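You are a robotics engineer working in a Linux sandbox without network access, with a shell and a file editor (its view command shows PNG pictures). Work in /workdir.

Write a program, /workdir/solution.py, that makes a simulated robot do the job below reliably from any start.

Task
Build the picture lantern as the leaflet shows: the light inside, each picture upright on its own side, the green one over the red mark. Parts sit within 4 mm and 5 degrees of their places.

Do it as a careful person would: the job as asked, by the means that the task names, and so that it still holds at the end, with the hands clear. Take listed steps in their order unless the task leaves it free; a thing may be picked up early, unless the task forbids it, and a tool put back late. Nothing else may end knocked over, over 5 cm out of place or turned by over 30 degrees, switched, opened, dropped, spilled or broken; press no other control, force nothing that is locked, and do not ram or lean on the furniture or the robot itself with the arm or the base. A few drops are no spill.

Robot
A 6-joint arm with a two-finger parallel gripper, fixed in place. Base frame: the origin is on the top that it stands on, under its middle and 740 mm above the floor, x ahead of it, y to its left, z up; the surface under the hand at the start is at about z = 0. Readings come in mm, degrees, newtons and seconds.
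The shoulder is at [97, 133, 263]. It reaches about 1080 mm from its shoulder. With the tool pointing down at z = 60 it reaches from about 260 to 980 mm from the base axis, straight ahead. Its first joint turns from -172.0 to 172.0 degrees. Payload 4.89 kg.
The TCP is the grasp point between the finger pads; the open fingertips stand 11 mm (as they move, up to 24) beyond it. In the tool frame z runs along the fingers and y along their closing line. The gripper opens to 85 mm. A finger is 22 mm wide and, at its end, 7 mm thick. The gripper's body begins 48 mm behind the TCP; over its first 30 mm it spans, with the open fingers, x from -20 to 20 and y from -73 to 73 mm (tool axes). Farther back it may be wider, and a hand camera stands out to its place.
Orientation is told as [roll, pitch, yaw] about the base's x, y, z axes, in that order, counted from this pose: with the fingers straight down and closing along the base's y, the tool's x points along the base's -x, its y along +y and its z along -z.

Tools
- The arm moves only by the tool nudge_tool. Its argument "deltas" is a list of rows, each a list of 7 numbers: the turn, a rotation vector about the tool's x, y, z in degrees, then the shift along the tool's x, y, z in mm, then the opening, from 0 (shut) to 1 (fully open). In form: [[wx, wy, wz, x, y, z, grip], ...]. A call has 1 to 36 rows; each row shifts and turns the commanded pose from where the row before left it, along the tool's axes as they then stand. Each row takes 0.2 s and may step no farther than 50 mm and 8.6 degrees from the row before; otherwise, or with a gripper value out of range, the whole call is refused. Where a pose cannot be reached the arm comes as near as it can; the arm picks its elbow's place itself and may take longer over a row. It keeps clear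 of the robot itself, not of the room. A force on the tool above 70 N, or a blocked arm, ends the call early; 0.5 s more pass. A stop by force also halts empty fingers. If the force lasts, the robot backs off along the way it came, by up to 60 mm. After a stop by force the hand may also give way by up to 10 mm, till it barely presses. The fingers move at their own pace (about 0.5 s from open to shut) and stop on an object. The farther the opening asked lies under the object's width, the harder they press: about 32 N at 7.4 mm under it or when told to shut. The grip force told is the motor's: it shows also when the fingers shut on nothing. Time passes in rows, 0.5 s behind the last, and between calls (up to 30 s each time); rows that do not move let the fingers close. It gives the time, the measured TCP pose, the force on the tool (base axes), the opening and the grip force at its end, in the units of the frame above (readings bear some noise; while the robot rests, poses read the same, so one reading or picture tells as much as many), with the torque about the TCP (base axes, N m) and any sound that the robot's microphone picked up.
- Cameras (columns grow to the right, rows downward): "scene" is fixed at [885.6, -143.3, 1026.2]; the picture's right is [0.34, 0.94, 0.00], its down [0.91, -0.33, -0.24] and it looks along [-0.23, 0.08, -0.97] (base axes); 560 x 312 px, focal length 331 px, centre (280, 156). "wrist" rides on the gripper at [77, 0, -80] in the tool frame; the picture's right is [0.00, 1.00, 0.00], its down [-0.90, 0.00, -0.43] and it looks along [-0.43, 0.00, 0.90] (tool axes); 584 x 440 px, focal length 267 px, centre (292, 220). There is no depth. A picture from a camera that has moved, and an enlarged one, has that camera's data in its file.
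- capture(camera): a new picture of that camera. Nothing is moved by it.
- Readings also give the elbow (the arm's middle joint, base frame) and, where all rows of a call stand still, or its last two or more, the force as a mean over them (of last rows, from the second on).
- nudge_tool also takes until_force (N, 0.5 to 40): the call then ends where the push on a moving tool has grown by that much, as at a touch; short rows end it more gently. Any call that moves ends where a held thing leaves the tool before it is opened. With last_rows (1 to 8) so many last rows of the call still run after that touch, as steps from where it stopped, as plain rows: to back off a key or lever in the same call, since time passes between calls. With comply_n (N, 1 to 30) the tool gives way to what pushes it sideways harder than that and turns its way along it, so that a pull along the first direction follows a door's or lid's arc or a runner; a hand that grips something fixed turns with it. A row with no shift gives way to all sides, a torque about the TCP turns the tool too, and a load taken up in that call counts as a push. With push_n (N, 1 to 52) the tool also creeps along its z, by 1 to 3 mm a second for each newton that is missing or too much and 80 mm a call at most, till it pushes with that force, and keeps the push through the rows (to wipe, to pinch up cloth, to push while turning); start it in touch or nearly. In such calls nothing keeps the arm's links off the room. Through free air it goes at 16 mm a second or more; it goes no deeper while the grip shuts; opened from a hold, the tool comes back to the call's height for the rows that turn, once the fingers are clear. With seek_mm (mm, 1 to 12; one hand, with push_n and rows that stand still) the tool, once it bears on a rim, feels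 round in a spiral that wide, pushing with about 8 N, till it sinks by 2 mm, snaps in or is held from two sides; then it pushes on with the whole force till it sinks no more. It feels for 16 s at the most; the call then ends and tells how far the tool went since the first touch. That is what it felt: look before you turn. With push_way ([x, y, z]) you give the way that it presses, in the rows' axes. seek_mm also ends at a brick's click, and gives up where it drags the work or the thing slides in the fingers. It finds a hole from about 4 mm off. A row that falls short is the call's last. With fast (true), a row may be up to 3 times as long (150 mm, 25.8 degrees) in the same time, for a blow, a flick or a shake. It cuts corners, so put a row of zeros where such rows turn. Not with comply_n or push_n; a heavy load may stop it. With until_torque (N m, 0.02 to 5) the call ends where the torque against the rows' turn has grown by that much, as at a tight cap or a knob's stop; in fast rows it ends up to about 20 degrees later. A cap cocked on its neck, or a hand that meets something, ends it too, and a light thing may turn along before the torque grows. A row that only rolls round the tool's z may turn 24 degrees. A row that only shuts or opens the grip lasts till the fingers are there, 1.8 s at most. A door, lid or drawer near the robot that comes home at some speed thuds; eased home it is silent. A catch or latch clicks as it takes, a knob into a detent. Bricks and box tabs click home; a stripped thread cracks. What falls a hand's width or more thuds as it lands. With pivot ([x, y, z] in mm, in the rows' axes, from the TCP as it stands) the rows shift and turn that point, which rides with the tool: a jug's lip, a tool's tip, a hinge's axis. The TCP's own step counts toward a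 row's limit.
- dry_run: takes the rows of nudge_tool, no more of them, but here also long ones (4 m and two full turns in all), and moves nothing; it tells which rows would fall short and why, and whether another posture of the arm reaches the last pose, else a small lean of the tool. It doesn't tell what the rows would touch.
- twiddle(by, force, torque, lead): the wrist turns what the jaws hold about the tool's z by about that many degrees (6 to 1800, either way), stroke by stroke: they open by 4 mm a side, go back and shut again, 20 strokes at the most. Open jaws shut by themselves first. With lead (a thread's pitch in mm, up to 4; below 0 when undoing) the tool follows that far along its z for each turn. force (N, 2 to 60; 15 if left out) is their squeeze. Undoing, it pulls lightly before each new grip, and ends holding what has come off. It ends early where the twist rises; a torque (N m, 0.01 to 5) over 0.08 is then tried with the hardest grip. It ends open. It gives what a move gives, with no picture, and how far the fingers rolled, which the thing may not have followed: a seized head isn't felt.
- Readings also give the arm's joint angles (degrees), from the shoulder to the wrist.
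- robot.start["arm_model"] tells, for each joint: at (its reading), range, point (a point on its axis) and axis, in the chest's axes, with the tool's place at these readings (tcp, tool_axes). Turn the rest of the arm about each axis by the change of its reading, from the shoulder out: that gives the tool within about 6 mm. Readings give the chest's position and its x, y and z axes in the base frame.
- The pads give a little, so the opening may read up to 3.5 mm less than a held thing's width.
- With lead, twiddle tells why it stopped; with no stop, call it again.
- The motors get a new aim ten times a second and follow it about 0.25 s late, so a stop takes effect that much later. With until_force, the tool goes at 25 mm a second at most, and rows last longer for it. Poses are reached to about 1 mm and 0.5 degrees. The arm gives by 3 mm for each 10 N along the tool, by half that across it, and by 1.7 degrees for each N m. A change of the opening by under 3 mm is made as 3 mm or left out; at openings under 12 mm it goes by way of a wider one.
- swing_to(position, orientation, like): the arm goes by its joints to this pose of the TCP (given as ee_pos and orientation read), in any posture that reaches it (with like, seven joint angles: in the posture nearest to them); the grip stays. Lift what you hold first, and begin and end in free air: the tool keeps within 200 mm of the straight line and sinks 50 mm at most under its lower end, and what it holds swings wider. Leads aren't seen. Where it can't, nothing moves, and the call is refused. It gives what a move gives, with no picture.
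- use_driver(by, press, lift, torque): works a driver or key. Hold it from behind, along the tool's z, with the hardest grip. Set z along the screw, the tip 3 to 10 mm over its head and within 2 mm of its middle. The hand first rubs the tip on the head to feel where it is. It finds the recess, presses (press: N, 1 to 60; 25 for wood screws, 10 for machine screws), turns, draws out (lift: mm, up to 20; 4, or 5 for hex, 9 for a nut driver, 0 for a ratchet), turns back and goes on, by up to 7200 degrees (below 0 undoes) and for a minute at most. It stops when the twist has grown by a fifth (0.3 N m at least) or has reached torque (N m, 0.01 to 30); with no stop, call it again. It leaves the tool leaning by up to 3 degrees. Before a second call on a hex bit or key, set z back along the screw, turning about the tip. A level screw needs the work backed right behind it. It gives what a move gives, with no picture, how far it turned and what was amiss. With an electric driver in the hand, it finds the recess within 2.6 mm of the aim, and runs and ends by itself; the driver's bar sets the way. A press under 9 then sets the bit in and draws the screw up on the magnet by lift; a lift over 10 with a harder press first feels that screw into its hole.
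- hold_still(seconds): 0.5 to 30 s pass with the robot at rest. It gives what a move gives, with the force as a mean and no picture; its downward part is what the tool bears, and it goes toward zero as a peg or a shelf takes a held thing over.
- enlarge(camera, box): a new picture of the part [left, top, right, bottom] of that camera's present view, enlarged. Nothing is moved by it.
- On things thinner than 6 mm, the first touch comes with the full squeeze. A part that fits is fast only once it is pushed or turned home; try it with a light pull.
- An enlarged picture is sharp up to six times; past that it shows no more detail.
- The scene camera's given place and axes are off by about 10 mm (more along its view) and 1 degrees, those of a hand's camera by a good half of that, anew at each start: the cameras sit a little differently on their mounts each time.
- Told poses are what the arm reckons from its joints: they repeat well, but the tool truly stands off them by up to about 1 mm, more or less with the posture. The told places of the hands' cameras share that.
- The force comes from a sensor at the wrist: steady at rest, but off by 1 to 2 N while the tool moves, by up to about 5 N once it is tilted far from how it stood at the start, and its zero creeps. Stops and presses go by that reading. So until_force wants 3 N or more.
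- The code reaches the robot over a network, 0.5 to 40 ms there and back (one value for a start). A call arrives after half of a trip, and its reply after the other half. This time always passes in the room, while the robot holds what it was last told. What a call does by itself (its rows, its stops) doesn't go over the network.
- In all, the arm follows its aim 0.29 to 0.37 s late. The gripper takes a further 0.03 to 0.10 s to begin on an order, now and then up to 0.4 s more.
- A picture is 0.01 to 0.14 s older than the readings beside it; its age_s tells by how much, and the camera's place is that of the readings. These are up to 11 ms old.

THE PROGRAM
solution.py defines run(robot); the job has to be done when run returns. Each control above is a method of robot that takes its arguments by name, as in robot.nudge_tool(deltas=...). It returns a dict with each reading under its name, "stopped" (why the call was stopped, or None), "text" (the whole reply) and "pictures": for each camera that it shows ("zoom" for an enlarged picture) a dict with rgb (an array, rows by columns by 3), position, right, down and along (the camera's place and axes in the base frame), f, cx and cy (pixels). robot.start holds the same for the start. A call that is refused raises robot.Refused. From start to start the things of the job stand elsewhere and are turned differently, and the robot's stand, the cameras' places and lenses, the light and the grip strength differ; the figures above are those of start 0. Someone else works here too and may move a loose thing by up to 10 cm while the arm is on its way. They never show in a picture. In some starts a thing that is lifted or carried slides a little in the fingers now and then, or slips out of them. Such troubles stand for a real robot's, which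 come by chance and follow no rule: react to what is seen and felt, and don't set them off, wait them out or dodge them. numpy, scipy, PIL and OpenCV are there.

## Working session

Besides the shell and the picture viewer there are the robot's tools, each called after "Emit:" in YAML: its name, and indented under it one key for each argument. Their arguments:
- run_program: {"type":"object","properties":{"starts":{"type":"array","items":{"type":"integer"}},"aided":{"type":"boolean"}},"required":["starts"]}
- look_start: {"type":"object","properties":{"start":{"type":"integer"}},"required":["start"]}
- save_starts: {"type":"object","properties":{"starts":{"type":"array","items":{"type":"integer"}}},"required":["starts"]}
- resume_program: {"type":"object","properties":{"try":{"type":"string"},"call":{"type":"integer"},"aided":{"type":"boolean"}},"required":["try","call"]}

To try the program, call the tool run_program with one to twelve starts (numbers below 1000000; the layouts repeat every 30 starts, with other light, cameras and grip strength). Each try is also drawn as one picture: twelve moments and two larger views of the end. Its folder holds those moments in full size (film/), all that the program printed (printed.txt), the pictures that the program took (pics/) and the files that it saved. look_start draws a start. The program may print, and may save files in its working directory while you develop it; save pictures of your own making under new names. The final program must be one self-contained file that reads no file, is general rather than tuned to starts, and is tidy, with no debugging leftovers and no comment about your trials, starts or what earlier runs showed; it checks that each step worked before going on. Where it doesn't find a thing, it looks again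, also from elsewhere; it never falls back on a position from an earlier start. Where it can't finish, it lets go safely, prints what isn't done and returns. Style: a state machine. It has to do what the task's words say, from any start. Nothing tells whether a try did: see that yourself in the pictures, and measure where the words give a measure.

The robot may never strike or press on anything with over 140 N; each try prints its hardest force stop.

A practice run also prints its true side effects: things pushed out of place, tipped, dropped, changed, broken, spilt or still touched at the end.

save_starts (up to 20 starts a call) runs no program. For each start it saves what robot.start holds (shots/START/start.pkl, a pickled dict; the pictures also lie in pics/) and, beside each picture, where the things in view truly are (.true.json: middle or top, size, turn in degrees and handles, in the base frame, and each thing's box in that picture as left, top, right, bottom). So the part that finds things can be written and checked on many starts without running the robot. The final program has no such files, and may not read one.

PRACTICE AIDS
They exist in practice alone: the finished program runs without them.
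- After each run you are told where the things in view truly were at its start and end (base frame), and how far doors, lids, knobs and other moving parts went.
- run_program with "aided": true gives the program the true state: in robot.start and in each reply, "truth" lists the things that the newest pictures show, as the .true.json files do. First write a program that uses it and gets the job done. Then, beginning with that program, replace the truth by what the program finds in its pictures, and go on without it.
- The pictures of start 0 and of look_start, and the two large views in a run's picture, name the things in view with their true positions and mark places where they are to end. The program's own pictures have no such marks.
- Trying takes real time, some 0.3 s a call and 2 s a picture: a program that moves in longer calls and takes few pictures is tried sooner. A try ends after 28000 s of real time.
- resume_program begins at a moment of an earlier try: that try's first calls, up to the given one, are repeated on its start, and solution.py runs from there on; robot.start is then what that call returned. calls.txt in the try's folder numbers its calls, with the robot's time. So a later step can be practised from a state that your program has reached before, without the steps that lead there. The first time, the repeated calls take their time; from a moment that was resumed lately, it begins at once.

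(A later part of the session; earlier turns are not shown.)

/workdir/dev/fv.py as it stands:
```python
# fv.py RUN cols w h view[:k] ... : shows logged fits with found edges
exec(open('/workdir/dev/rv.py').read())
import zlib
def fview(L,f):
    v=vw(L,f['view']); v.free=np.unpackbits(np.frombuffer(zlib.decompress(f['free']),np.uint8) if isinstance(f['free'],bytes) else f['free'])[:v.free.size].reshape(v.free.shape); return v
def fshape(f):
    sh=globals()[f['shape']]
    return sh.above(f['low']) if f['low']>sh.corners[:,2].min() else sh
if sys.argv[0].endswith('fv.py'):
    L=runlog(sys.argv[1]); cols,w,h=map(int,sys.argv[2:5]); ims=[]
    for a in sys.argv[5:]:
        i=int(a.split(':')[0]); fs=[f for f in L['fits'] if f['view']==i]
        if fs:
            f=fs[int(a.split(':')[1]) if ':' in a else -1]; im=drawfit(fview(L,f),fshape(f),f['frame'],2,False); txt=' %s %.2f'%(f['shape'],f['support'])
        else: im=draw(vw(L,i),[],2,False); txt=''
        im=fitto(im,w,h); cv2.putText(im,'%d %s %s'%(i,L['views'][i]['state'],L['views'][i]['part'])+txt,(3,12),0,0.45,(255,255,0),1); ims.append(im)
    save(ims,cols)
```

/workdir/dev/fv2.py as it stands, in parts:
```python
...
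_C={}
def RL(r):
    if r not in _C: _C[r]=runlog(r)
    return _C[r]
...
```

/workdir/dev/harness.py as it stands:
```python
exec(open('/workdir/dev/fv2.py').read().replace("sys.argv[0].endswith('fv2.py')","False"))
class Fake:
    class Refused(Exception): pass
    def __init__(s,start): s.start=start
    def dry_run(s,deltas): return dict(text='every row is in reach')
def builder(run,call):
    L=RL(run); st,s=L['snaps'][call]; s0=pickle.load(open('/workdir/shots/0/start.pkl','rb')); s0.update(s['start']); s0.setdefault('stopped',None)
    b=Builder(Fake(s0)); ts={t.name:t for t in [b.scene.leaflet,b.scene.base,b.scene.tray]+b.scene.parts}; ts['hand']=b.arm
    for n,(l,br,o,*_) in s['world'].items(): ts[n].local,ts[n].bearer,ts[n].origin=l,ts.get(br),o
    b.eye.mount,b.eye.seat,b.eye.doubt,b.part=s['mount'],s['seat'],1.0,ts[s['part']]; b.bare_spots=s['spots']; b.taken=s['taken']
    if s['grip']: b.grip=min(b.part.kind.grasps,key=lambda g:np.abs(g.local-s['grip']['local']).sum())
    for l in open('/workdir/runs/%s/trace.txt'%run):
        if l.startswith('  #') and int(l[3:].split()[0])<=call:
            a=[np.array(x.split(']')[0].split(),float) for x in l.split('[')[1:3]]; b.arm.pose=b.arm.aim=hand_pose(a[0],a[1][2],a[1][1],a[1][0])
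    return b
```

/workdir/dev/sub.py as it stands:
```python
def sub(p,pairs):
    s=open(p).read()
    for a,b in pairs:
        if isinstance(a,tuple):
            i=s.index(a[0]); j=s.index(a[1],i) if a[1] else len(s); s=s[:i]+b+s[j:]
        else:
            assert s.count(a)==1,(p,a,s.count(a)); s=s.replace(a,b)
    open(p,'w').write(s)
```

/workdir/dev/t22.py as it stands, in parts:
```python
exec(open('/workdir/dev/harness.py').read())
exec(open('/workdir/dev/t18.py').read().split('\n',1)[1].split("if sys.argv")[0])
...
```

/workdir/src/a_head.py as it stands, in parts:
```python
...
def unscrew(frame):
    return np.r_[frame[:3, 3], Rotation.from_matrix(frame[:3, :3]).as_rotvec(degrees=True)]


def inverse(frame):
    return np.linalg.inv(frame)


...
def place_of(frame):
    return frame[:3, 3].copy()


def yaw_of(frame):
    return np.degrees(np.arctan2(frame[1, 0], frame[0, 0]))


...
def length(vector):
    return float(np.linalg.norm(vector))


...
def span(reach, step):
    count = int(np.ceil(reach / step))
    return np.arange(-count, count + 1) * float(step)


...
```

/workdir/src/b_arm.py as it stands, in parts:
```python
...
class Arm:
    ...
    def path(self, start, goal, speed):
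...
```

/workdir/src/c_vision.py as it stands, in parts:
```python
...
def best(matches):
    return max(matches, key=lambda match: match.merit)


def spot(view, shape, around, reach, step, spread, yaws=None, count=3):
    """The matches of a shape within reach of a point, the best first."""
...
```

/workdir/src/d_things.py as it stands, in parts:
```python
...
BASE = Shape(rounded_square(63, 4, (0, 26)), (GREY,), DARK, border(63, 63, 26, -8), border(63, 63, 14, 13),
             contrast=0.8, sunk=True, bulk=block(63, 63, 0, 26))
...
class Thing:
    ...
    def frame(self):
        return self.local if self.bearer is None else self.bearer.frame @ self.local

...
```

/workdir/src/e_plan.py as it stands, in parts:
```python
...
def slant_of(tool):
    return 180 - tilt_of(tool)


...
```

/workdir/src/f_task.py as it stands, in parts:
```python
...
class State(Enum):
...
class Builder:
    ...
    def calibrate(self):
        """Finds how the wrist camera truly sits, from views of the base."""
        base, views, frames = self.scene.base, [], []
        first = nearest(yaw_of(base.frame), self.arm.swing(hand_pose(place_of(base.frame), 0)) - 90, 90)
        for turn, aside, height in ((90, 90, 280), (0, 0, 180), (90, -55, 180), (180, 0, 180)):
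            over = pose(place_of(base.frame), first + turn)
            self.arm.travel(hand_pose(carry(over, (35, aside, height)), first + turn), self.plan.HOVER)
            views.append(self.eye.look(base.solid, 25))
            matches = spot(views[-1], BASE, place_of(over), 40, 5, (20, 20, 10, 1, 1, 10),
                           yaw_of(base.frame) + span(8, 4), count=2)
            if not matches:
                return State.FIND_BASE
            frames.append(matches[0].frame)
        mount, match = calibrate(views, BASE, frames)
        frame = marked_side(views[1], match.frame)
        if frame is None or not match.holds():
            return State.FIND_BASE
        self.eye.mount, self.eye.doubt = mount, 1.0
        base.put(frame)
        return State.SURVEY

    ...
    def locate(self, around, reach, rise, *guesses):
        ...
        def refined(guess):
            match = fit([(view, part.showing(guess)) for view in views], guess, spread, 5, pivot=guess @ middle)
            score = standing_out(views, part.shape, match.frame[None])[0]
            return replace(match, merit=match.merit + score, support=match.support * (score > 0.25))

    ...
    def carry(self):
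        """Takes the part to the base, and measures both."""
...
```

View /workdir/dev/m.png

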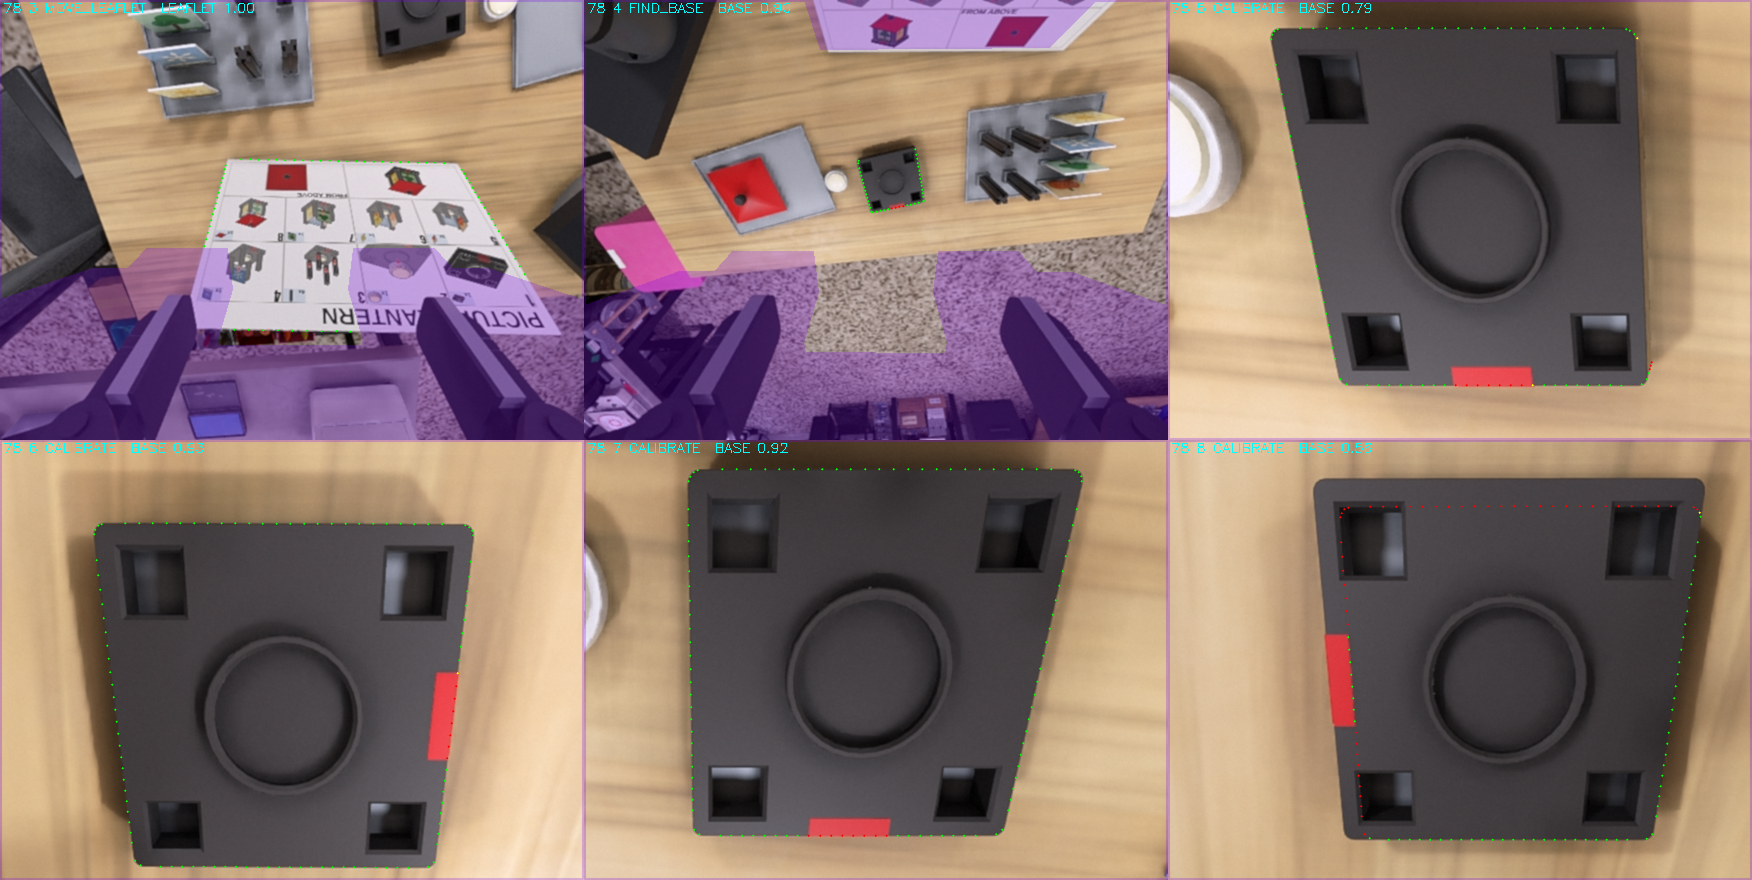

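```bash
cd /workdir && cat > /tmp/e1.py <<'EOF'
exec(open('dev/sub.py').read())
sub('src/f_task.py',[("""            matches = spot(views[-1], BASE, place_of(over), 40, 5, (20, 20, 10, 1, 1, 10),
                           yaw_of(base.frame) + span(8, 4), count=2)
            if not matches:
                return State.FIND_BASE
            frames.append(matches[0].frame)
""","""            matches = [match for error in span(self.eye.doubt, 10)
                       for match in spot(views[-1], BASE, place_of(over) + error * Z, 40, 5, (20, 20, 10, 1, 1, 10),
                                         yaw_of(base.frame) + span(8, 4), count=1)]
            if not matches:
                return State.FIND_BASE
            frames.append(best(matches).frame)
"""),
("support=match.support * (score > 0.25))","support=match.support * (score > 0.15))")])
EOF
python3 /tmp/e1.py; cat > dev/t24.py <<'EOF'
exec(open('/workdir/dev/harness.py').read())
L=RL('019_start78'); vs=[vw(L,i) for i in range(5,9)]; fr=[]
for v in vs:
    ms=[m for e in span(14,10) for m in spot(v,BASE,np.array([562,1.8,e]),40,5,(20,20,10,1,1,10),50.6+span(8,4),count=1)]
    print([(round(m.support,2),round(m.frame[2,3],1)) for m in ms]); fr.append(best(ms).frame)
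mount,m=calibrate(vs,BASE,fr); print(unscrew(mount),m.support,place_of(m.frame),yaw_of(m.frame),[t for t in L['views'][5]['truth'] if 'base' in t['name']])
EOF
python3 dev/t24.py; grep -h "  mount" runs/01[789]*/trace.txt | sort -u | head -50 | tr '\n' ' '; grep -A45 -m1 '^APPROACH blue' runs/019_start75/trace.txt | cut -c1-220; cat runs/019_start75/printed.txt
```

```text
[(np.float64(0.79), np.float64(13.1)), (np.float64(0.79), np.float64(13.1)), (np.float64(0.79), np.float64(13.2))]
[(np.float64(0.93), np.float64(14.1)), (np.float64(0.93), np.float64(14.1)), (np.float64(0.93), np.float64(14.1))]
[(np.float64(0.92), np.float64(14.0)), (np.float64(0.92), np.float64(14.0)), (np.float64(0.92), np.float64(14.0))]
[(np.float64(0.93), np.float64(13.9)), (np.float64(0.93), np.float64(14.0))]
[-5.62 -3.22 13.24  0.57 -0.08 -0.49] 0.8238213399503722 [549.99   3.15   0.  ] 51.052610184352005 [{'name': 'lantern base', 'centre': [551.0, 3.0, 17.0], 'size': [126.0, 126.0, 33.0], 'yaw': 51.0, 'tilt': 0, 'foot_top_z': [0.0, 33.0]}]
  mount [  2.8   1.6 -13.4   0.7   0.1   0.4]   mount [ -0.5  -3.6 -10.1  -0.2  -0.7  -0.4]   mount [ -1.7  -5.9 -13.2   0.2  -0.1  -0.1]   mount [ 0.2  6.4 -4.9 -0.3  0.1  0.5]   mount [ 0.5 -1.7 -1.1 -0.1 -0.4 -0. ]   mount [ 0.9  2.7 -7.   0.   0.1  0.2]   mount [ 1.1  1.  -6.2  0.2  0.4  0.1]   mount [ 1.7 -0.1 -7.4  0.2  0.7 -1. ]   mount [ 2.9 -1.2  3.3  0.1  0.5  1.3]   mount [ 3.  -1.4 10.4  0.4  0.   0. ]   mount [ 3.6  1.  -4.   0.6  0.3  0.1]   mount [ 5.4  0.7  4.9  0.3 -0.1  0.4]   mount [ 6.5 -1.2  3.9 -0.3 -1.1  0.4]   mount [ 7.9  9.2 -2.   0.9  0.1  0.2]   mount [-13.6   2.9   5.5   0.6   0.6   0.2]   mount [-2.4 -3.5  0.5 -0.1  0.3  0.3]   mount [-2.5  6.1  1.5  0.3  0.   0.4]   mount [-3.8  0.2 -3.9 -0.4  0.2  0. ]   mount [-8.3  3.8 -6.4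  0.5  0.4  0. ]   mount [0. 0. 0. 0. 0. 0.]   mount [0.7 0.2 3.1 1.  0.4 0.3]   mount [2.5 0.1 7.1 0.  0.6 0.1] APPROACH blue picture call 168
  #170 12 rows  [879.8 328.3 174.8] [-0.2 -0.1 44.2] F [ 0.8 -0.1  0.7] op 16.3 t 285  
    fit v44 TRAY seen 0.54 sup 1.00 mer 0.95 d [0.9 0.8 0.  0.  0.  0. ] at [848.7 267.7   0. ] yaw 44.6 tilt 0.0
    fit v44 PANEL seen 1.00 sup 1.00 mer 0.98 d [-0.  -0.1 -0.  -0.1 -0.  -0.1] at [879.7 330.3   4. ] yaw 44.5 tilt 0.1
      merits 0.08 0.10 0.67 0.98 0.43 0.18 0.10
GRASP blue picture call 171
  #172 2 rows  [880.2 329.5 174.8] [-0.1 -0.2 44.2] F [0.7 0.1 0.1] op 16.3 t 286  
  #173 16 rows 6 [879.6 330.9  96.4] [-0.2 -0.2 44.2] F [0.4 0.1 0.7] op 16.3 t 290  
  #174 3 rows 6 [879.7 330.   84.8] [-0.1 -0.1 44.2] F [ 0.3 -0.2  0.7] op 16.3 t 291  
  #175 1 rows  [879.6 330.1  84.8] [-0.1 -0.2 44.3] F [-0.1  0.5  0.7] op 2.9 t 292  
  #176 5 rows  [879.2 330.6 109.6] [-0.1 -0.1 44.2] F [ 0.2 -0.5 -0.2] op 2.9 t 294  
CARRY blue picture call 176
  #178 35 rows  [634.5  71.6 230.1] [   0.4    0.  -152.2] F [ 0.6  0.3 -0.1] op 2.9 t 302  
    fit v45 BASE seen 0.36 sup 0.88 mer 0.82 d [-0.6  0.2  0.   0.   0.   0. ] at [683.2  45.9   0. ] yaw 27.9 tilt 0.0
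    fit v46 PANEL seen 1.00 sup 0.97 mer 0.77 d [-1.6  0.4  1.4  0.7 -0.9  0.4] at [631.8  70.3 124. ] yaw -152.6 tilt 0.7
      merits 0.60 0.54 0.62 0.63 0.63 0.64 0.77
  in hand [ -3.   -0.8 106.1] tilt 1.0
SEAT blue picture call 180
  #181 4 rows  [662.8  87.7 229.3] [   0.4    0.8 -151.6] F [ 0.4 -0.3  0.6] op 2.9 t 303  
  #182 2 rows 6 [663.6  85.8 248. ] [   0.4    0.8 -151.6] F [ 0.2 -0.1 -0.2] op 2.9 t 305  
  #183 3 rows 6 [663.   86.6 238.2] [   0.4    0.8 -151.6] F [ 0.5 -0.6  0.8] op 2.9 t 306  
  #184 6 rows 6 [663.8  85.8 227.9] [   0.4    0.8 -151.6] F [ 0.2 -0.4  0.7] op 2.9 t 308  
  #185 34 rows 9 [664.6  86.  204.9] [   0.5    1.3 -151.6] F [ 0.  -0.2  0.4] op 2.9 t 311 stopped in row 11: the force on the tool changed by as much as was asked; the commanded pose now lies on the row's line, as far 
  !! Trouble('it stopped 73 mm over its seat')
RECOVER blue picture call 185
  #186 7 rows  [663.8  85.7 256.5] [   0.4    0.8 -151.6] F [ 0.1 -0.1 -0.1] op 2.9 t 313  
CARRY blue picture call 186
  #188 2 rows  [638.1  73.  257.1] [   0.3    0.  -152.1] F [0.2 0.5 0. ] op 2.9 t 314  
    fit v47 BASE seen 0.40 sup 0.93 mer 0.84 d [-0.  -0.2  0.   0.   0.  -0.1] at [683.2  45.7   0. ] yaw 27.9 tilt 0.0
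    fit v48 PANEL seen 0.92 sup 0.97 mer 0.78 d [1.3 0.1 0.5 0.4 1.3 0.1] at [641.2  74.6 163.9] yaw -152.2 tilt 1.5
      merits 0.51 0.49 0.50 0.78 0.78 0.60 0.76
  in hand [ 3.5 -0.5 93.2] tilt 1.6
SEAT blue picture call 190
  #191 4 rows  [661.3  84.4 257.3] [   0.2   -1.5 -152. ] F [-0.4 -0.3  0. ] op 2.9 t 316  
  #192 3 rows 6 [661.   85.1 235.8] [   0.3   -1.5 -152. ] F [0.  0.2 0.3] op 2.9 t 317  
  #193 3 rows 6 [661.4  85.1 225.1] [   0.3   -1.5 -152. ] F [ 0.  -0.2  0.3] op 2.9 t 318  
  #194 5 rows 6 [661.4  85.3 215.3] [   0.3   -1.5 -152. ] F [0.4 0.2 0.5] op 2.9 t 320  
  #195 34 rows 9 [661.9  84.5 201.4] [   0.3   -1.3 -152. ] F [ 0.8 -0.2  0.5] op 2.9 t 322 stopped in row 8: the force on the tool changed by as much as was asked; the commanded pose now lies on the row's line, as far a
  !! Trouble('it stopped 82 mm over its seat')
RECOVER blue picture call 195
  #196 6 rows  [660.9  85.2 243.6] [   0.3   -1.7 -152.1] F [ 0.3 -0.1 -0.4] op 2.9 t 324  
CARRY blue picture call 196
  #198 2 rows  [637.1  72.7 244.8] [   0.4   -0.2 -152.1] F [0.8 0.3 0.1] op 2.9 t 325  
    fit v49 BASE seen 0.38 sup 0.91 mer 0.82 d [-0.1  0.   0.   0.   0.   0. ] at [683.1  45.7   0. ] yaw 27.9 tilt 0.0
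    fit v50 PANEL seen 1.00 sup 0.66 mer 0.56 d [ 0.1  0.4 -1.   0.5  0.5  0.3] at [637.9  72.9 141. ] yaw -152.4 tilt 0.5
      merits 0.49 0.47 0.46 0.36 0.34 0.40 0.56
CARRY (post 4): a move ended early (forced drop)
SEAT (blue picture): it stopped 73 mm over its seat
SEAT (blue picture): it stopped 82 mm over its seat
SEAT (blue picture): it stopped 63 mm over its seat
SEAT (blue picture): it stopped 64 mm over its seat
SEAT (blue picture): it stopped 62 mm over its seat
SEAT (blue picture): it stopped 62 mm over its seat
SEAT (blue picture): it stopped 56 mm over its seat
SEAT (blue picture): it stopped 62 mm over its seat
Not done: blue picture, orange picture, yellow picture, green picture, roof.
calls 261 pictures 61 real s 471
```

```bash
cd /workdir && python3 dev/fv2.py 3 584 440 019_start75:44:1 019_start75:45 019_start75:46 019_start75:47 019_start75:48 019_start75:50; grep -B2 -A8 'CHECK post 4' runs/019_start75/trace.txt | cut -c1-200; python3 - <<'EOF'
exec(open('/workdir/dev/harness.py').read())
L=RL('019_start75')
for i in (44,45,46,47,48,50): print(i,L['views'][i]['tool'][:3,3],[(t['name'],t['centre'],t['yaw'],t['tilt']) for t in L['views'][i]['truth'] if t['centre'][0]<780 and t['centre'][2]>50 and t['centre'][0]>600])
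EOF
```

```text
  #166 5 rows  [745.1  26.2 146.3] [ 0.3  0.4 28.1] F [ 0.2 -0.1 -0.3] op 40.4 t 280  
  #167 2 rows  [745.   26.2 174.6] [ 0.3  0.4 28.1] F [0.2 0.3 0.5] op 40.4 t 281  
CHECK post 4 call 167
    fit v43 POST seen 1.00 sup 0.79 mer 0.72 d [-1.  -0.2 -0.3 -0.3 -0.  -0.1] at [743.8  26.6   5.7] yaw 27.8 tilt 0.3
CHOOSE post 4 call 168
APPROACH blue picture call 168
  #170 12 rows  [879.8 328.3 174.8] [-0.2 -0.1 44.2] F [ 0.8 -0.1  0.7] op 16.3 t 285  
    fit v44 TRAY seen 0.54 sup 1.00 mer 0.95 d [0.9 0.8 0.  0.  0.  0. ] at [848.7 267.7   0. ] yaw 44.6 tilt 0.0
    fit v44 PANEL seen 1.00 sup 1.00 mer 0.98 d [-0.  -0.1 -0.  -0.1 -0.  -0.1] at [879.7 330.3   4. ] yaw 44.5 tilt 0.1
      merits 0.08 0.10 0.67 0.98 0.43 0.18 0.10
GRASP blue picture call 171
44 [879.8 328.3 174.8] [('grooved post', [663.0, -16.0, 66.0], -62.0, 0), ('grooved post', [742.0, 26.0, 66.0], 28.0, 0), ('grooved post', [621.0, 63.0, 66.0], 118.0, 0), ('grooved post', [700.0, 105.0, 66.0], 28.0, 0)]
45 [634.5  71.6 230.1] [('grooved post', [663.0, -16.0, 66.0], -62.0, 0), ('picture panel', [636.0, 73.0, 195.0], -152.0, 0), ('grooved post', [742.0, 26.0, 66.0], 28.0, 0), ('grooved post', [621.0, 63.0, 66.0], 118.0, 0), ('grooved post', [700.0, 105.0, 66.0], 28.0, 0)]
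46 [634.5  71.6 230.1] [('grooved post', [663.0, -16.0, 66.0], -62.0, 0), ('picture panel', [636.0, 73.0, 195.0], -152.0, 0), ('grooved post', [742.0, 26.0, 66.0], 28.0, 0), ('grooved post', [621.0, 63.0, 66.0], 118.0, 0), ('grooved post', [700.0, 105.0, 66.0], 28.0, 0)]
47 [638.1  73.  257.1] [('grooved post', [663.0, -16.0, 66.0], -62.0, 0), ('picture panel', [641.0, 74.0, 222.0], -152.0, 3), ('grooved post', [742.0, 26.0, 66.0], 28.0, 0), ('grooved post', [621.0, 63.0, 66.0], 118.0, 0), ('grooved post', [700.0, 106.0, 66.0], 28.0, 0)]
48 [638.1  73.  257.1] [('grooved post', [663.0, -16.0, 66.0], -62.0, 0), ('picture panel', [640.0, 74.0, 222.0], -152.0, 3), ('grooved post', [742.0, 26.0, 66.0], 28.0, 0), ('grooved post', [621.0, 63.0, 66.0], 118.0, 0), ('grooved post', [700.0, 106.0, 66.0], 28.0, 0)]
50 [637.1  72.7 244.8] [('grooved post', [663.0, -16.0, 66.0], -62.0, 0), ('picture panel', [641.0, 74.0, 211.0], -152.0, 10), ('grooved post', [742.0, 26.0, 66.0], 28.0, 0), ('grooved post', [621.0, 63.0, 66.0], 118.0, 0), ('grooved post', [700.0, 106.0, 66.0], 28.0, 0)]
```

View /workdir/dev/m.png

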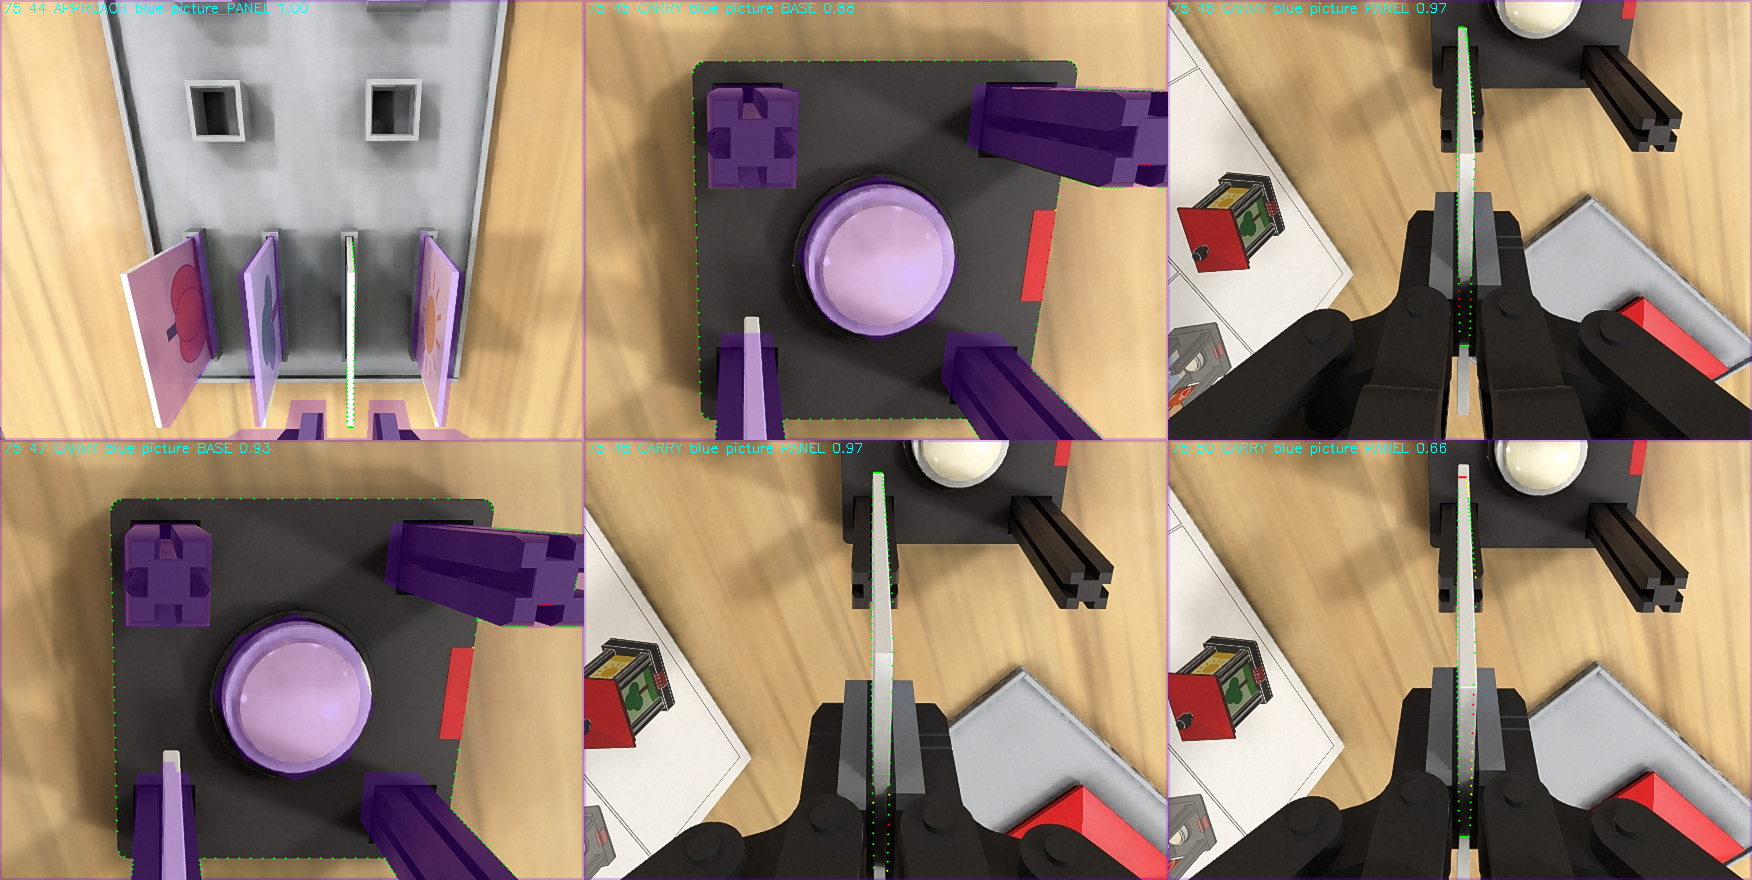

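```bash
cd /workdir && cat > dev/t25.py <<'EOF'
exec(open('/workdir/dev/harness.py').read())
import re
rows=[]
for d in sorted(glob.glob('/workdir/runs/01[789]_*')):
    r=os.path.basename(d)
    try: L=RL(r)
    except Exception as e: continue
    seen=set()
    for i,v in enumerate(L['views']):
        if v['state']=='CARRY' and v['truth'] and v['part'] in v['world'] and v['world'][v['part']][1]=='hand':
            fs=[f for f in L['fits'] if f['view']==i and f['shape'] in('POST','PANEL','ROOF','LIGHT') and f['pivot'] is not None]
            if not fs or v['part'] in seen: continue
            seen.add(v['part']); f=fs[0]; sh=globals()[f['shape']]; tk=v['world'][v['part']][0]
            c={'POST':60,'PANEL':45,'ROOF':30,'LIGHT':13}[f['shape']]
            t=min(v['truth'],key=lambda t:length(t['centre']-carry(tk,c*Z)))
            R=v['tool'][:3,:3]
            rows.append((f['shape'],r[:3]+r[9:],i,(t['centre']-carry(tk,c*Z))@R,(carry(f['frame'],c*Z)-carry(tk,c*Z))@R,unscrew(inverse(tk)@f['frame'])[3:],f['support'],t['tilt'],slant_of(v['tool'])))
    del _C[r]
for k in ('PANEL','POST','LIGHT','ROOF'):
    rs=[x for x in rows if x[0]==k]; T_=np.array([x[3] for x in rs]); M=np.array([x[4] for x in rs]); A=np.array([x[5] for x in rs])
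    print(k,len(rs),'truth-taken med',np.median(T_,0),'sd',1.48*np.median(abs(T_-np.median(T_,0)),0),'meas-taken med',np.median(M,0),'sd',1.48*np.median(abs(M-np.median(M,0)),0),'rot sd',1.48*np.median(abs(A),0))
    for x in rs:
        if length(x[4])>1.6 or abs(x[3][2]-np.median(T_[:,2]))>3 or x[6]<0.6: print('   ',x[1],x[2],'true',x[3],'meas',x[4],'rot',x[5],'sup %.2f tilt %s'%(x[6],x[7]))
EOF
python3 dev/t25.py
```

```text
PANEL 22 truth-taken med [ 0.87  0.04 -0.02] sd [0.65 0.41 0.48] meas-taken med [ 0.41 -0.32 -0.35] sd [1.04 0.54 0.67] rot sd [0.28 0.33 0.24]
    01860 55 true [ 0.92 -0.02 -0.2 ] meas [ 1.41  1.1  -0.52] rot [-0.01  0.2   0.01] sup 0.89 tilt 0
    01860 70 true [1.07 0.04 2.61] meas [ 0.45 -0.59  1.58] rot [ 0.31  0.07 -0.09] sup 0.80 tilt 44
    01864 58 true [1.12 0.78 1.81] meas [2.26 0.02 1.63] rot [ 1.03 -0.6  -0.52] sup 0.98 tilt 30
    01868 43 true [-1.25  0.03 -0.38] meas [-1.11 -1.07 -1.04] rot [ 0.02 -0.9   0.18] sup 0.95 tilt 0
    01868 59 true [-2.18  0.29  0.63] meas [-1.67  0.91 -0.43] rot [ 0.07 -0.89 -0.03] sup 0.72 tilt 0
    01869 43 true [ 1.13 -0.43 -0.28] meas [ 2.61 -0.57 -0.31] rot [-0.14  0.68  0.25] sup 0.91 tilt 0
    01869 58 true [ 1.89 -0.12  2.49] meas [0.3  0.57 1.67] rot [ 0.28 -0.27  0.91] sup 0.89 tilt 45
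    01870 45 true [ 1.15  0.19 -0.18] meas [ 1.09 -1.13 -0.62] rot [0.13 0.07 0.08] sup 0.93 tilt 0
    01972 48 true [0.94 0.07 0.36] meas [ 1.1  -1.06 -0.53] rot [0.1  0.05 0.16] sup 0.88 tilt 0
    01972 52 true [-0.03  0.38 24.62] meas [ 1.96  0.73 16.66] rot [ 0.33  0.36 -0.05] sup 0.81 tilt 0
    01975 46 true [ 2.04 -0.78 -0.71] meas [-2.38 -0.27 25.35] rot [-0.66 -0.87 -0.35] sup 0.97 tilt 0
    01981 59 true [-0.42  0.6  -0.09] meas [ 1.63 -0.03 -0.2 ] rot [-0.05  0.25 -0.09] sup 0.93 tilt 0
POST 75 truth-taken med [-0.2   0.09  0.01] sd [1.23 0.34 0.46] meas-taken med [-0.57  0.07 -0.01] sd [1.06 1.16 0.49] rot sd [0.19 0.51 0.05]
    01860 51 true [-0.25  0.14 -0.24] meas [-1.41  0.75 -0.2 ] rot [ 0.02 -0.8  -0.01] sup 0.89 tilt 0
    01862 26 true [-1.03 -0.05 -0.53] meas [-1.14 -1.28 -0.31] rot [ 0.25 -0.64 -0.07] sup 0.92 tilt 0
    01862 34 true [-2.09 -0.08  2.24] meas [-1.13  1.45  1.94] rot [-0.93  0.13  0.02] sup 0.94 tilt 0
    01864 17 true [-0.65  0.16 -0.16] meas [-1.28 -1.55 -0.02] rot [ 0.03 -0.61 -0.14] sup 0.94 tilt 0
    01864 25 true [-1.39 -0.36 -0.34] meas [-1.32  1.47 -0.37] rot [-0.1  -0.74 -0.01] sup 0.92 tilt 0
    01865 18 true [-0.89 -0.27  0.01] meas [-2.62 -0.25 -0.26] rot [ 0.26 -0.59  0.13] sup 0.90 tilt 0
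    01865 38 true [-5.66  0.34  2.92] meas [-7.83  1.73  8.  ] rot [-0.49  0.14 -1.03] sup 0.94 tilt 120
    01865 52 true [ 0.27  0.62 -0.33] meas [-1.67 -0.56  0.42] rot [ 0.15 -0.16  0.17] sup 0.88 tilt 0
    01866 22 true [ 0.98 -0.05  0.26] meas [-0.21 -1.85  0.31] rot [-0.03 -0.52 -0.05] sup 0.91 tilt 0
    01867 17 true [-0.2   0.78  0.25] meas [-1.94  1.39 -0.06] rot [-0.   -0.96  0.03] sup 0.89 tilt 0
    01867 21 true [-1.1  -0.29 -0.53] meas [-1.61 -1.08 -0.41] rot [ 0.12 -0.93 -0.02] sup 0.90 tilt 0
    01867 37 true [-0.43  0.09  0.17] meas [-1.39 -0.76 -0.31] rot [ 0.19 -0.79 -0.02] sup 0.89 tilt 0
    01868 19 true [-1.66 -0.17 -0.35] meas [-2.51 -0.92 -1.02] rot [ 0.17 -0.9   0.07] sup 0.87 tilt 0
    01868 23 true [-1.11  0.32  0.23] meas [-1.2  -1.26 -0.36] rot [ 0.16 -0.63 -0.03] sup 0.95 tilt 0
    01868 27 true [-0.9   0.24  0.05] meas [-1.23  1.11 -0.19] rot [ 0.04 -0.72  0.07] sup 0.93 tilt 0
    01868 39 true [-0.53  0.06 -0.66] meas [-1.08 -1.2  -0.53] rot [ 0.29 -0.71 -0.02] sup 0.97 tilt 0
    01869 19 true [1.14 0.13 2.62] meas [ 1.06 -0.68  3.33] rot [-0.18 -0.16  0.02] sup 0.92 tilt 0
    01869 39 true [ 2.18  0.27 -0.24] meas [0.96 1.48 0.6 ] rot [ 0.17 -0.27 -0.02] sup 0.98 tilt 0
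    01871 33 true [-1.5  -0.3  -0.43] meas [-2.26  1.37 -0.63] rot [ 0.18 -0.89  0.01] sup 0.91 tilt 0
    01871 37 true [-1.33  0.95 -0.42] meas [-1.8  -1.28 -0.13] rot [ 0.11 -0.95 -0.04] sup 0.92 tilt 0
    01972 44 true [-0.04  0.44 18.77] meas [ 0.17  0.83 19.95] rot [0.05 0.14 0.1 ] sup 0.92 tilt 0
    01973 59 true [-1.12 -0.36  1.71] meas [-2.08 -0.98  0.98] rot [-0.   -0.27 -0.03] sup 0.90 tilt 0
    01973 67 true [-1.24  0.4  -0.45] meas [-2.11 -0.81 -0.43] rot [ 0.18 -0.22 -0.04] sup 0.91 tilt 0
    01974 35 true [-0.55 -0.73  0.02] meas [-2.12  0.33  2.26] rot [-0.08 -1.43  0.02] sup 0.81 tilt 0
    01974 43 true [-0.25 -0.03  0.01] meas [-1.21 -1.52 -0.21] rot [-0.09 -0.13 -0.03] sup 0.92 tilt 0
    01975 26 true [ 1.22 -0.15  0.24] meas [1.21 1.29 0.48] rot [-0.07 -0.13  0.02] sup 0.93 tilt 0
    01976 18 true [-1.03  0.28 -0.65] meas [-1.53  0.98 -0.27] rot [ 0.26 -0.13  0.01] sup 0.86 tilt 0
    01976 51 true [ 1.81 -0.23 -0.44] meas [ 1.56 -1.41  0.6 ] rot [ 0.25  0.24 -0.06] sup 0.84 tilt 0
    01976 55 true [-0.52 -0.18  0.3 ] meas [-2.1  -1.05 -0.01] rot [ 0.13 -0.35 -0.07] sup 0.86 tilt 0
    01977 42 true [ 4.98 -0.02 13.18] meas [ 3.4   0.61 13.37] rot [0.65 1.4  0.21] sup 0.97 tilt 42
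    01979 118 true [-1.26  0.61  2.93] meas [-0.36  0.07  2.02] rot [-0.1  -0.38 -0.05] sup 0.90 tilt 0
    01980 23 true [1.22 0.1  0.2 ] meas [ 1.84 -0.28  0.88] rot [0.1  0.06 0.06] sup 0.90 tilt 1
    01980 27 true [ 1.05 -0.21 -0.21] meas [0.54 1.72 0.55] rot [0.1  0.04 0.07] sup 0.88 tilt 1
    01980 60 true [0.9  0.1  0.07] meas [0.77 1.83 0.73] rot [0.14 0.26 0.01] sup 0.86 tilt 0
    01981 27 true [-0.9  -0.12  2.52] meas [-0.73  0.99  1.98] rot [ 0.09 -0.36 -0.01] sup 0.91 tilt 0
    01981 35 true [0.23 0.58 0.03] meas [-0.01 -1.6   0.01] rot [-0.13 -0.11  0.01] sup 0.91 tilt 0
    01981 39 true [-0.26  0.06  2.34] meas [-1.37 -0.34  1.87] rot [ 0.01 -0.52  0.02] sup 0.91 tilt 0
LIGHT 21 truth-taken med [-0.69  0.07  0.39] sd [1.49 0.59 1.15] meas-taken med [-1.2  -0.15  0.84] sd [0.99 1.15 1.06] rot sd [0.1  0.11 0.02]
    01860 19 true [-0.57  0.07  2.01] meas [-1.61 -0.05  1.42] rot [-0.11 -0.07 -0.02] sup 0.83 tilt 1
    01865 14 true [-1.43  0.64  1.24] meas [-1.46 -0.46  1.3 ] rot [-0.07  0.11  0.03] sup 0.85 tilt 0
    01867 13 true [-1.52 -0.47  1.03] meas [-1.87 -1.58  1.34] rot [-0.12 -0.12  0.01] sup 0.97 tilt 1
    01868 15 true [-2.63 -0.16  2.32] meas [-1.44 -0.99  2.01] rot [0.01 0.18 0.  ] sup 0.85 tilt 0
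    01869 15 true [-0.44  0.51 -0.41] meas [-0.4   1.69  0.12] rot [ 0.15 -0.03 -0.  ] sup 0.91 tilt 0
    01972 20 true [-1.74 -0.18  1.63] meas [-1.28  0.84  1.56] rot [-0.05  0.33 -0.02] sup 0.93 tilt 1
    01973 26 true [-2.54  0.42  0.99] meas [-2.23 -0.62  1.25] rot [-0.   -0.04  0.03] sup 0.87 tilt 0
    01974 19 true [0.55 0.26 0.39] meas [-1.26 -1.04  0.84] rot [ 0.12  0.14 -0.02] sup 0.98 tilt 0
    01975 18 true [-1.4   0.31 -0.22] meas [-1.98  1.03 -0.39] rot [ 0.   -0.1  -0.02] sup 0.90 tilt 0
    01977 30 true [-1.36 -0.41  1.06] meas [-1.2   0.51  1.8 ] rot [ 0.11 -0.1   0.01] sup 0.81 tilt 1
    01980 19 true [-0.98 -0.33  0.95] meas [-1.66  1.41  1.1 ] rot [ 0.11 -0.05 -0.  ] sup 0.96 tilt 0
    01981 15 true [ 0.3  -0.49  1.43] meas [-1.34 -0.92  1.36] rot [-0.12 -0.05  0.01] sup 0.81 tilt 1
ROOF 1 truth-taken med [ 1.56 -0.78  2.88] sd [0. 0. 0.] meas-taken med [ 0.89 -0.01  1.14] sd [0. 0. 0.] rot sd [0.88 0.06 0.31]
    01981 83 true [ 1.56 -0.78  2.88] meas [ 0.89 -0.01  1.14] rot [ 0.6  -0.04 -0.21] sup 0.29 tilt 0
```

```bash
cd /workdir && grep -A40 -m1 '^SEARCH roof' runs/019_start81/trace.txt | grep -v merits | tail -32 | cut -c1-200; grep -A28 -m1 '^GRASP roof call 3[4-9]' runs/019_start81/trace.txt | cut -c1-200;  python3 dev/fv2.py 3 584 440 019_start81:88 019_start81:91 019_start81:92 019_start81:93 019_start81:94 019_start81:96; python3 - <<'EOF'
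exec(open('/workdir/dev/harness.py').read())
L=RL('019_start81')
for i in range(80,98): print(i,L['views'][i]['state'],L['views'][i]['tool'][:3,3],[(t['name'],t['centre'],t['yaw'],t['tilt']) for t in L['views'][i]['truth'] if 'roof' in t['name']])
EOF
```

```text
    fit v76 BASE seen 0.41 sup 0.97 mer 0.90 d [ 0.2 -0.1  0.   0.   0.   0.1] at [607.4   5.8   0. ] yaw 60.3 tilt 0.0
    fit v76 TRAY seen 1.00 sup 1.00 mer 0.96 d [ 0.7 -2.9  0.   0.   0.   0.1] at [808.9 203.4   0. ] yaw 43.1 tilt 0.0
    fit v76 ROOF seen 1.00 sup 1.00 mer 0.95 d [-0.6  2.2  0.9  0.   0.   0.4] at [ 472.1 -184.4    2.9] yaw 59.0 tilt 0.0
  #337 16 rows  [ 481.3 -181.7  198.1] [  -0.6    0.  -151.3] F [-0.5  0.6 -0.4] op 85.2 t 580  
  #340 17 rows  [ 466.1 -178.1  198.4] [ -0.1   0.1 -41.7] F [-0.2  0.4 -0.2] op 85.2 t 584  
  #343 17 rows  [ 467.5 -192.8  197.9] [ 0.2 -0.1 68.5] F [-0.2  0.8 -0.2] op 85.2 t 588  
    fit v77 ROOF seen 0.84 sup 0.99 mer 1.74 d [ 2.1  1.8  6.5 -0.1  0.1  0. ] at [ 471.7 -181.8    9.4] yaw 59.0 tilt 0.2
    fit v77 ROOF seen 0.84 sup 0.99 mer 1.77 d [-0.3  0.3 -1.5 -0.3  1.3 -0.9] at [ 471.7 -181.8    9.4] yaw 59.0 tilt 0.2
    fit v77 ROOF seen 0.84 sup 0.99 mer 1.77 d [-0.3  0.3 -1.5 -0.3  1.3 -0.9] at [ 471.7 -181.8    9.4] yaw 59.0 tilt 0.2
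    fit v77 ROOF seen 0.84 sup 0.99 mer 1.77 d [-0.3  0.3 -1.5 -0.3  1.3 -0.9] at [ 471.7 -181.8    9.4] yaw 59.0 tilt 0.2
  found [ 471.7 -181.7   39.4] axis [0.0, 0.0, 1.0] spots 29 truth [[470.0, -181.0, 39.0]]
APPROACH roof call 344
  #346 16 rows  [ 471.5 -181.4  175.1] [ -0.1  -0.2 -31. ] F [-0.3  0.6 -0.2] op 52.4 t 595  
    fit v80 ROOF seen 1.00 sup 1.00 mer 0.96 d [-0.3 -0.  -0.4  0.   0.  -0.1] at [ 471.4 -181.8    9.1] yaw 58.9 tilt 0.2
  #348 5 rows 8 [ 472.1 -181.6  132.1] [ -0.1  -0.2 -31. ] F [-0.5  1.1  0. ] op 52.4 t 597  
    fit v81 ROOF seen 0.88 sup 1.00 mer 0.97 d [-0.1  0.3 -0.2  0.  -0.   0. ] at [ 471.4 -181.5    8.9] yaw 59.0 tilt 0.2
GRASP roof call 349
  #350 2 rows  [ 471.1 -181.9  131.9] [ -0.1  -0.2 -31. ] F [-0.7  0.9 -0.2] op 52.4 t 598  
  #351 10 rows 6 [ 472.  -180.3   83.8] [ -0.1  -0.2 -31. ] F [-0.5  0.3  0.1] op 52.4 t 601  
  #352 3 rows 6 [ 470.8 -181.3   71.8] [ -0.1  -0.1 -31. ] F [-0.1  0.8 -0.1] op 52.4 t 602  
  #353 1 rows  [ 470.8 -181.2   71.9] [  0.   -0.2 -31. ] F [-0.4  0.9  0.2] op 23.6 t 604  
  #354 5 rows  [ 470.7 -181.3   96.5] [ -0.1  -0.1 -31. ] F [-0.5  0.8 -1.7] op 23.6 t 606  
CARRY roof call 354
  #356 17 rows  [718.4 -57.8 212.9] [  0.    0.1 -29.8] F [-0.8  0.3 -1.2] op 23.6 t 610  
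    fit v82 BASE seen 0.25 sup 0.57 mer 0.49 d [0.5 0.2 0.  0.  0.  0. ] at [607.3   6.2   0. ] yaw 60.2 tilt 0.0
    fit v83 ROOF seen 0.67 sup 0.29 mer 0.21 d [ 0.5 -0.   1.1 -0.   0.6  0.2] at [717.6 -57.5 148.7] yaw 59.9 tilt 0.8
  in hand [-0.4 -0.2 63. ] tilt 0.2
SEAT roof call 358
  #359 9 rows  [607.5   6.1 212.3] [  0.    0.1 -29.8] F [-0.2  0.4 -1.3] op 23.6 t 612  
  #360 1 rows 6 [606.5   7.2 205.5] [  0.    0.1 -29.8] F [-0.3  0.7 -1.2] op 23.6 t 613  
  #361 3 rows 6 [607.6   6.3 195. ] [  0.    0.1 -29.8] F [-0.2  0.3 -1.2] op 23.6 t 614  
  #362 5 rows 6 [607.6   6.3 188.9] [  0.1   0.  -29.3] F [-0.5  0.6  0. ] op 23.6 t 616 stopped in row 5: the force on the tool changed by as much as was asked; the commanded pose now lies on the row
GRASP roof call 349
  #350 2 rows  [ 471.1 -181.9  131.9] [ -0.1  -0.2 -31. ] F [-0.7  0.9 -0.2] op 52.4 t 598  
  #351 10 rows 6 [ 472.  -180.3   83.8] [ -0.1  -0.2 -31. ] F [-0.5  0.3  0.1] op 52.4 t 601  
  #352 3 rows 6 [ 470.8 -181.3   71.8] [ -0.1  -0.1 -31. ] F [-0.1  0.8 -0.1] op 52.4 t 602  
  #353 1 rows  [ 470.8 -181.2   71.9] [  0.   -0.2 -31. ] F [-0.4  0.9  0.2] op 23.6 t 604  
  #354 5 rows  [ 470.7 -181.3   96.5] [ -0.1  -0.1 -31. ] F [-0.5  0.8 -1.7] op 23.6 t 606  
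CARRY roof call 354
  #356 17 rows  [718.4 -57.8 212.9] [  0.    0.1 -29.8] F [-0.8  0.3 -1.2] op 23.6 t 610  
    fit v82 BASE seen 0.25 sup 0.57 mer 0.49 d [0.5 0.2 0.  0.  0.  0. ] at [607.3   6.2   0. ] yaw 60.2 tilt 0.0
    fit v83 ROOF seen 0.67 sup 0.29 mer 0.21 d [ 0.5 -0.   1.1 -0.   0.6  0.2] at [717.6 -57.5 148.7] yaw 59.9 tilt 0.8
      merits 0.21 0.17 0.14 0.04 0.04 0.02 0.01
  in hand [-0.4 -0.2 63. ] tilt 0.2
SEAT roof call 358
  #359 9 rows  [607.5   6.1 212.3] [  0.    0.1 -29.8] F [-0.2  0.4 -1.3] op 23.6 t 612  
  #360 1 rows 6 [606.5   7.2 205.5] [  0.    0.1 -29.8] F [-0.3  0.7 -1.2] op 23.6 t 613  
  #361 3 rows 6 [607.6   6.3 195. ] [  0.    0.1 -29.8] F [-0.2  0.3 -1.2] op 23.6 t 614  
  #362 5 rows 6 [607.6   6.3 188.9] [  0.1   0.  -29.3] F [-0.5  0.6  0. ] op 23.6 t 616 stopped in row 5: the force on the tool changed by as much as was asked; the commanded pose now lies on the row
  !! Trouble('it stopped 8 mm over its seat')
RECOVER roof call 362
  #363 4 rows  [606.5   6.3 213.7] [  0.1   0.  -29.5] F [ 0.3  0.4 -2. ] op 23.6 t 618  
CARRY roof call 363
  #365 7 rows  [718.5 -57.7 214. ] [  0.1   0.  -29.5] F [-0.5  0.9 -1.5] op 23.6 t 620  
    fit v84 BASE seen 0.25 sup 0.56 mer 0.47 d [-0.3 -0.2  0.   0.   0.   0. ] at [607.3   5.9   0. ] yaw 60.2 tilt 0.0
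    fit v85 ROOF seen 0.67 sup 0.31 mer 0.21 d [ 0.2  0.   1.2 -0.   0.5  0.2] at [718.2 -57.5 149.8] yaw 60.3 tilt 0.6
      merits 0.21 0.16 0.07 0.04 0.04 0.02 0.01
  in hand [-0.4 -0.2 63. ] tilt 0.2
SEAT roof call 367
  #368 9 rows  [607.4   6.  213.8] [  0.1   0.  -29.5] F [ 0.1  0.1 -1.4] op 23.6 t 622  
  #369 1 rows 6 [606.6   6.9 205.7] [  0.1   0.  -29.5] F [-0.6  0.6 -1.6] op 23.6 t 624  
80 APPROACH [ 471.5 -181.4  175.1] [('lantern roof', [470.0, -181.0, 39.0], 59.0, 0), ('lantern roof tray', [338.0, -232.0, 5.0], 48.0, 0)]
81 APPROACH [ 472.1 -181.6  132.1] [('lantern roof', [470.0, -181.0, 39.0], 59.0, 0), ('lantern roof tray', [338.0, -232.0, 5.0], 48.0, 0)]
82 CARRY [718.4 -57.8 212.9] [('lantern roof', [717.0, -58.0, 177.0], 56.0, 0)]
83 CARRY [718.4 -57.8 212.9] [('lantern roof', [717.0, -58.0, 177.0], 56.0, 0)]
84 CARRY [718.5 -57.7 214. ] [('lantern roof', [718.0, -57.0, 178.0], 56.0, 0)]
85 CARRY [718.5 -57.7 214. ] [('lantern roof', [718.0, -57.0, 178.0], 56.0, 0)]
86 CARRY [717.4 -57.4 213.4] [('lantern roof', [716.0, -57.0, 178.0], 56.0, 0)]
87 CARRY [717.4 -57.4 213.4] [('lantern roof', [716.0, -57.0, 178.0], 56.0, 0)]
88 CARRY [718.  -58.1 213.3] [('lantern roof', [717.0, -58.0, 178.0], 55.0, 0)]
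89 CARRY [718.  -58.1 213.3] [('lantern roof', [717.0, -58.0, 178.0], 55.0, 0)]
90 CARRY [718.4 -57.6 213.6] [('lantern roof', [717.0, -57.0, 178.0], 55.0, 0)]
91 CARRY [718.4 -57.6 213.6] [('lantern roof', [717.0, -57.0, 178.0], 55.0, 0)]
92 CARRY [718.1 -57.6 213. ] [('lantern roof', [717.0, -57.0, 177.0], 51.0, 0)]
93 CARRY [718.1 -57.6 213. ] [('lantern roof', [717.0, -57.0, 177.0], 51.0, 0)]
94 CARRY [718.3 -58.1 212.9] [('lantern roof', [717.0, -58.0, 177.0], 51.0, 0)]
95 CARRY [718.3 -58.1 212.9] [('lantern roof', [717.0, -58.0, 177.0], 51.0, 0)]
96 CARRY [718.1 -57.5 213.4] [('lantern roof', [717.0, -57.0, 178.0], 51.0, 0)]
97 CARRY [718.1 -57.5 213.4] [('lantern roof', [717.0, -57.0, 178.0], 51.0, 0)]
```

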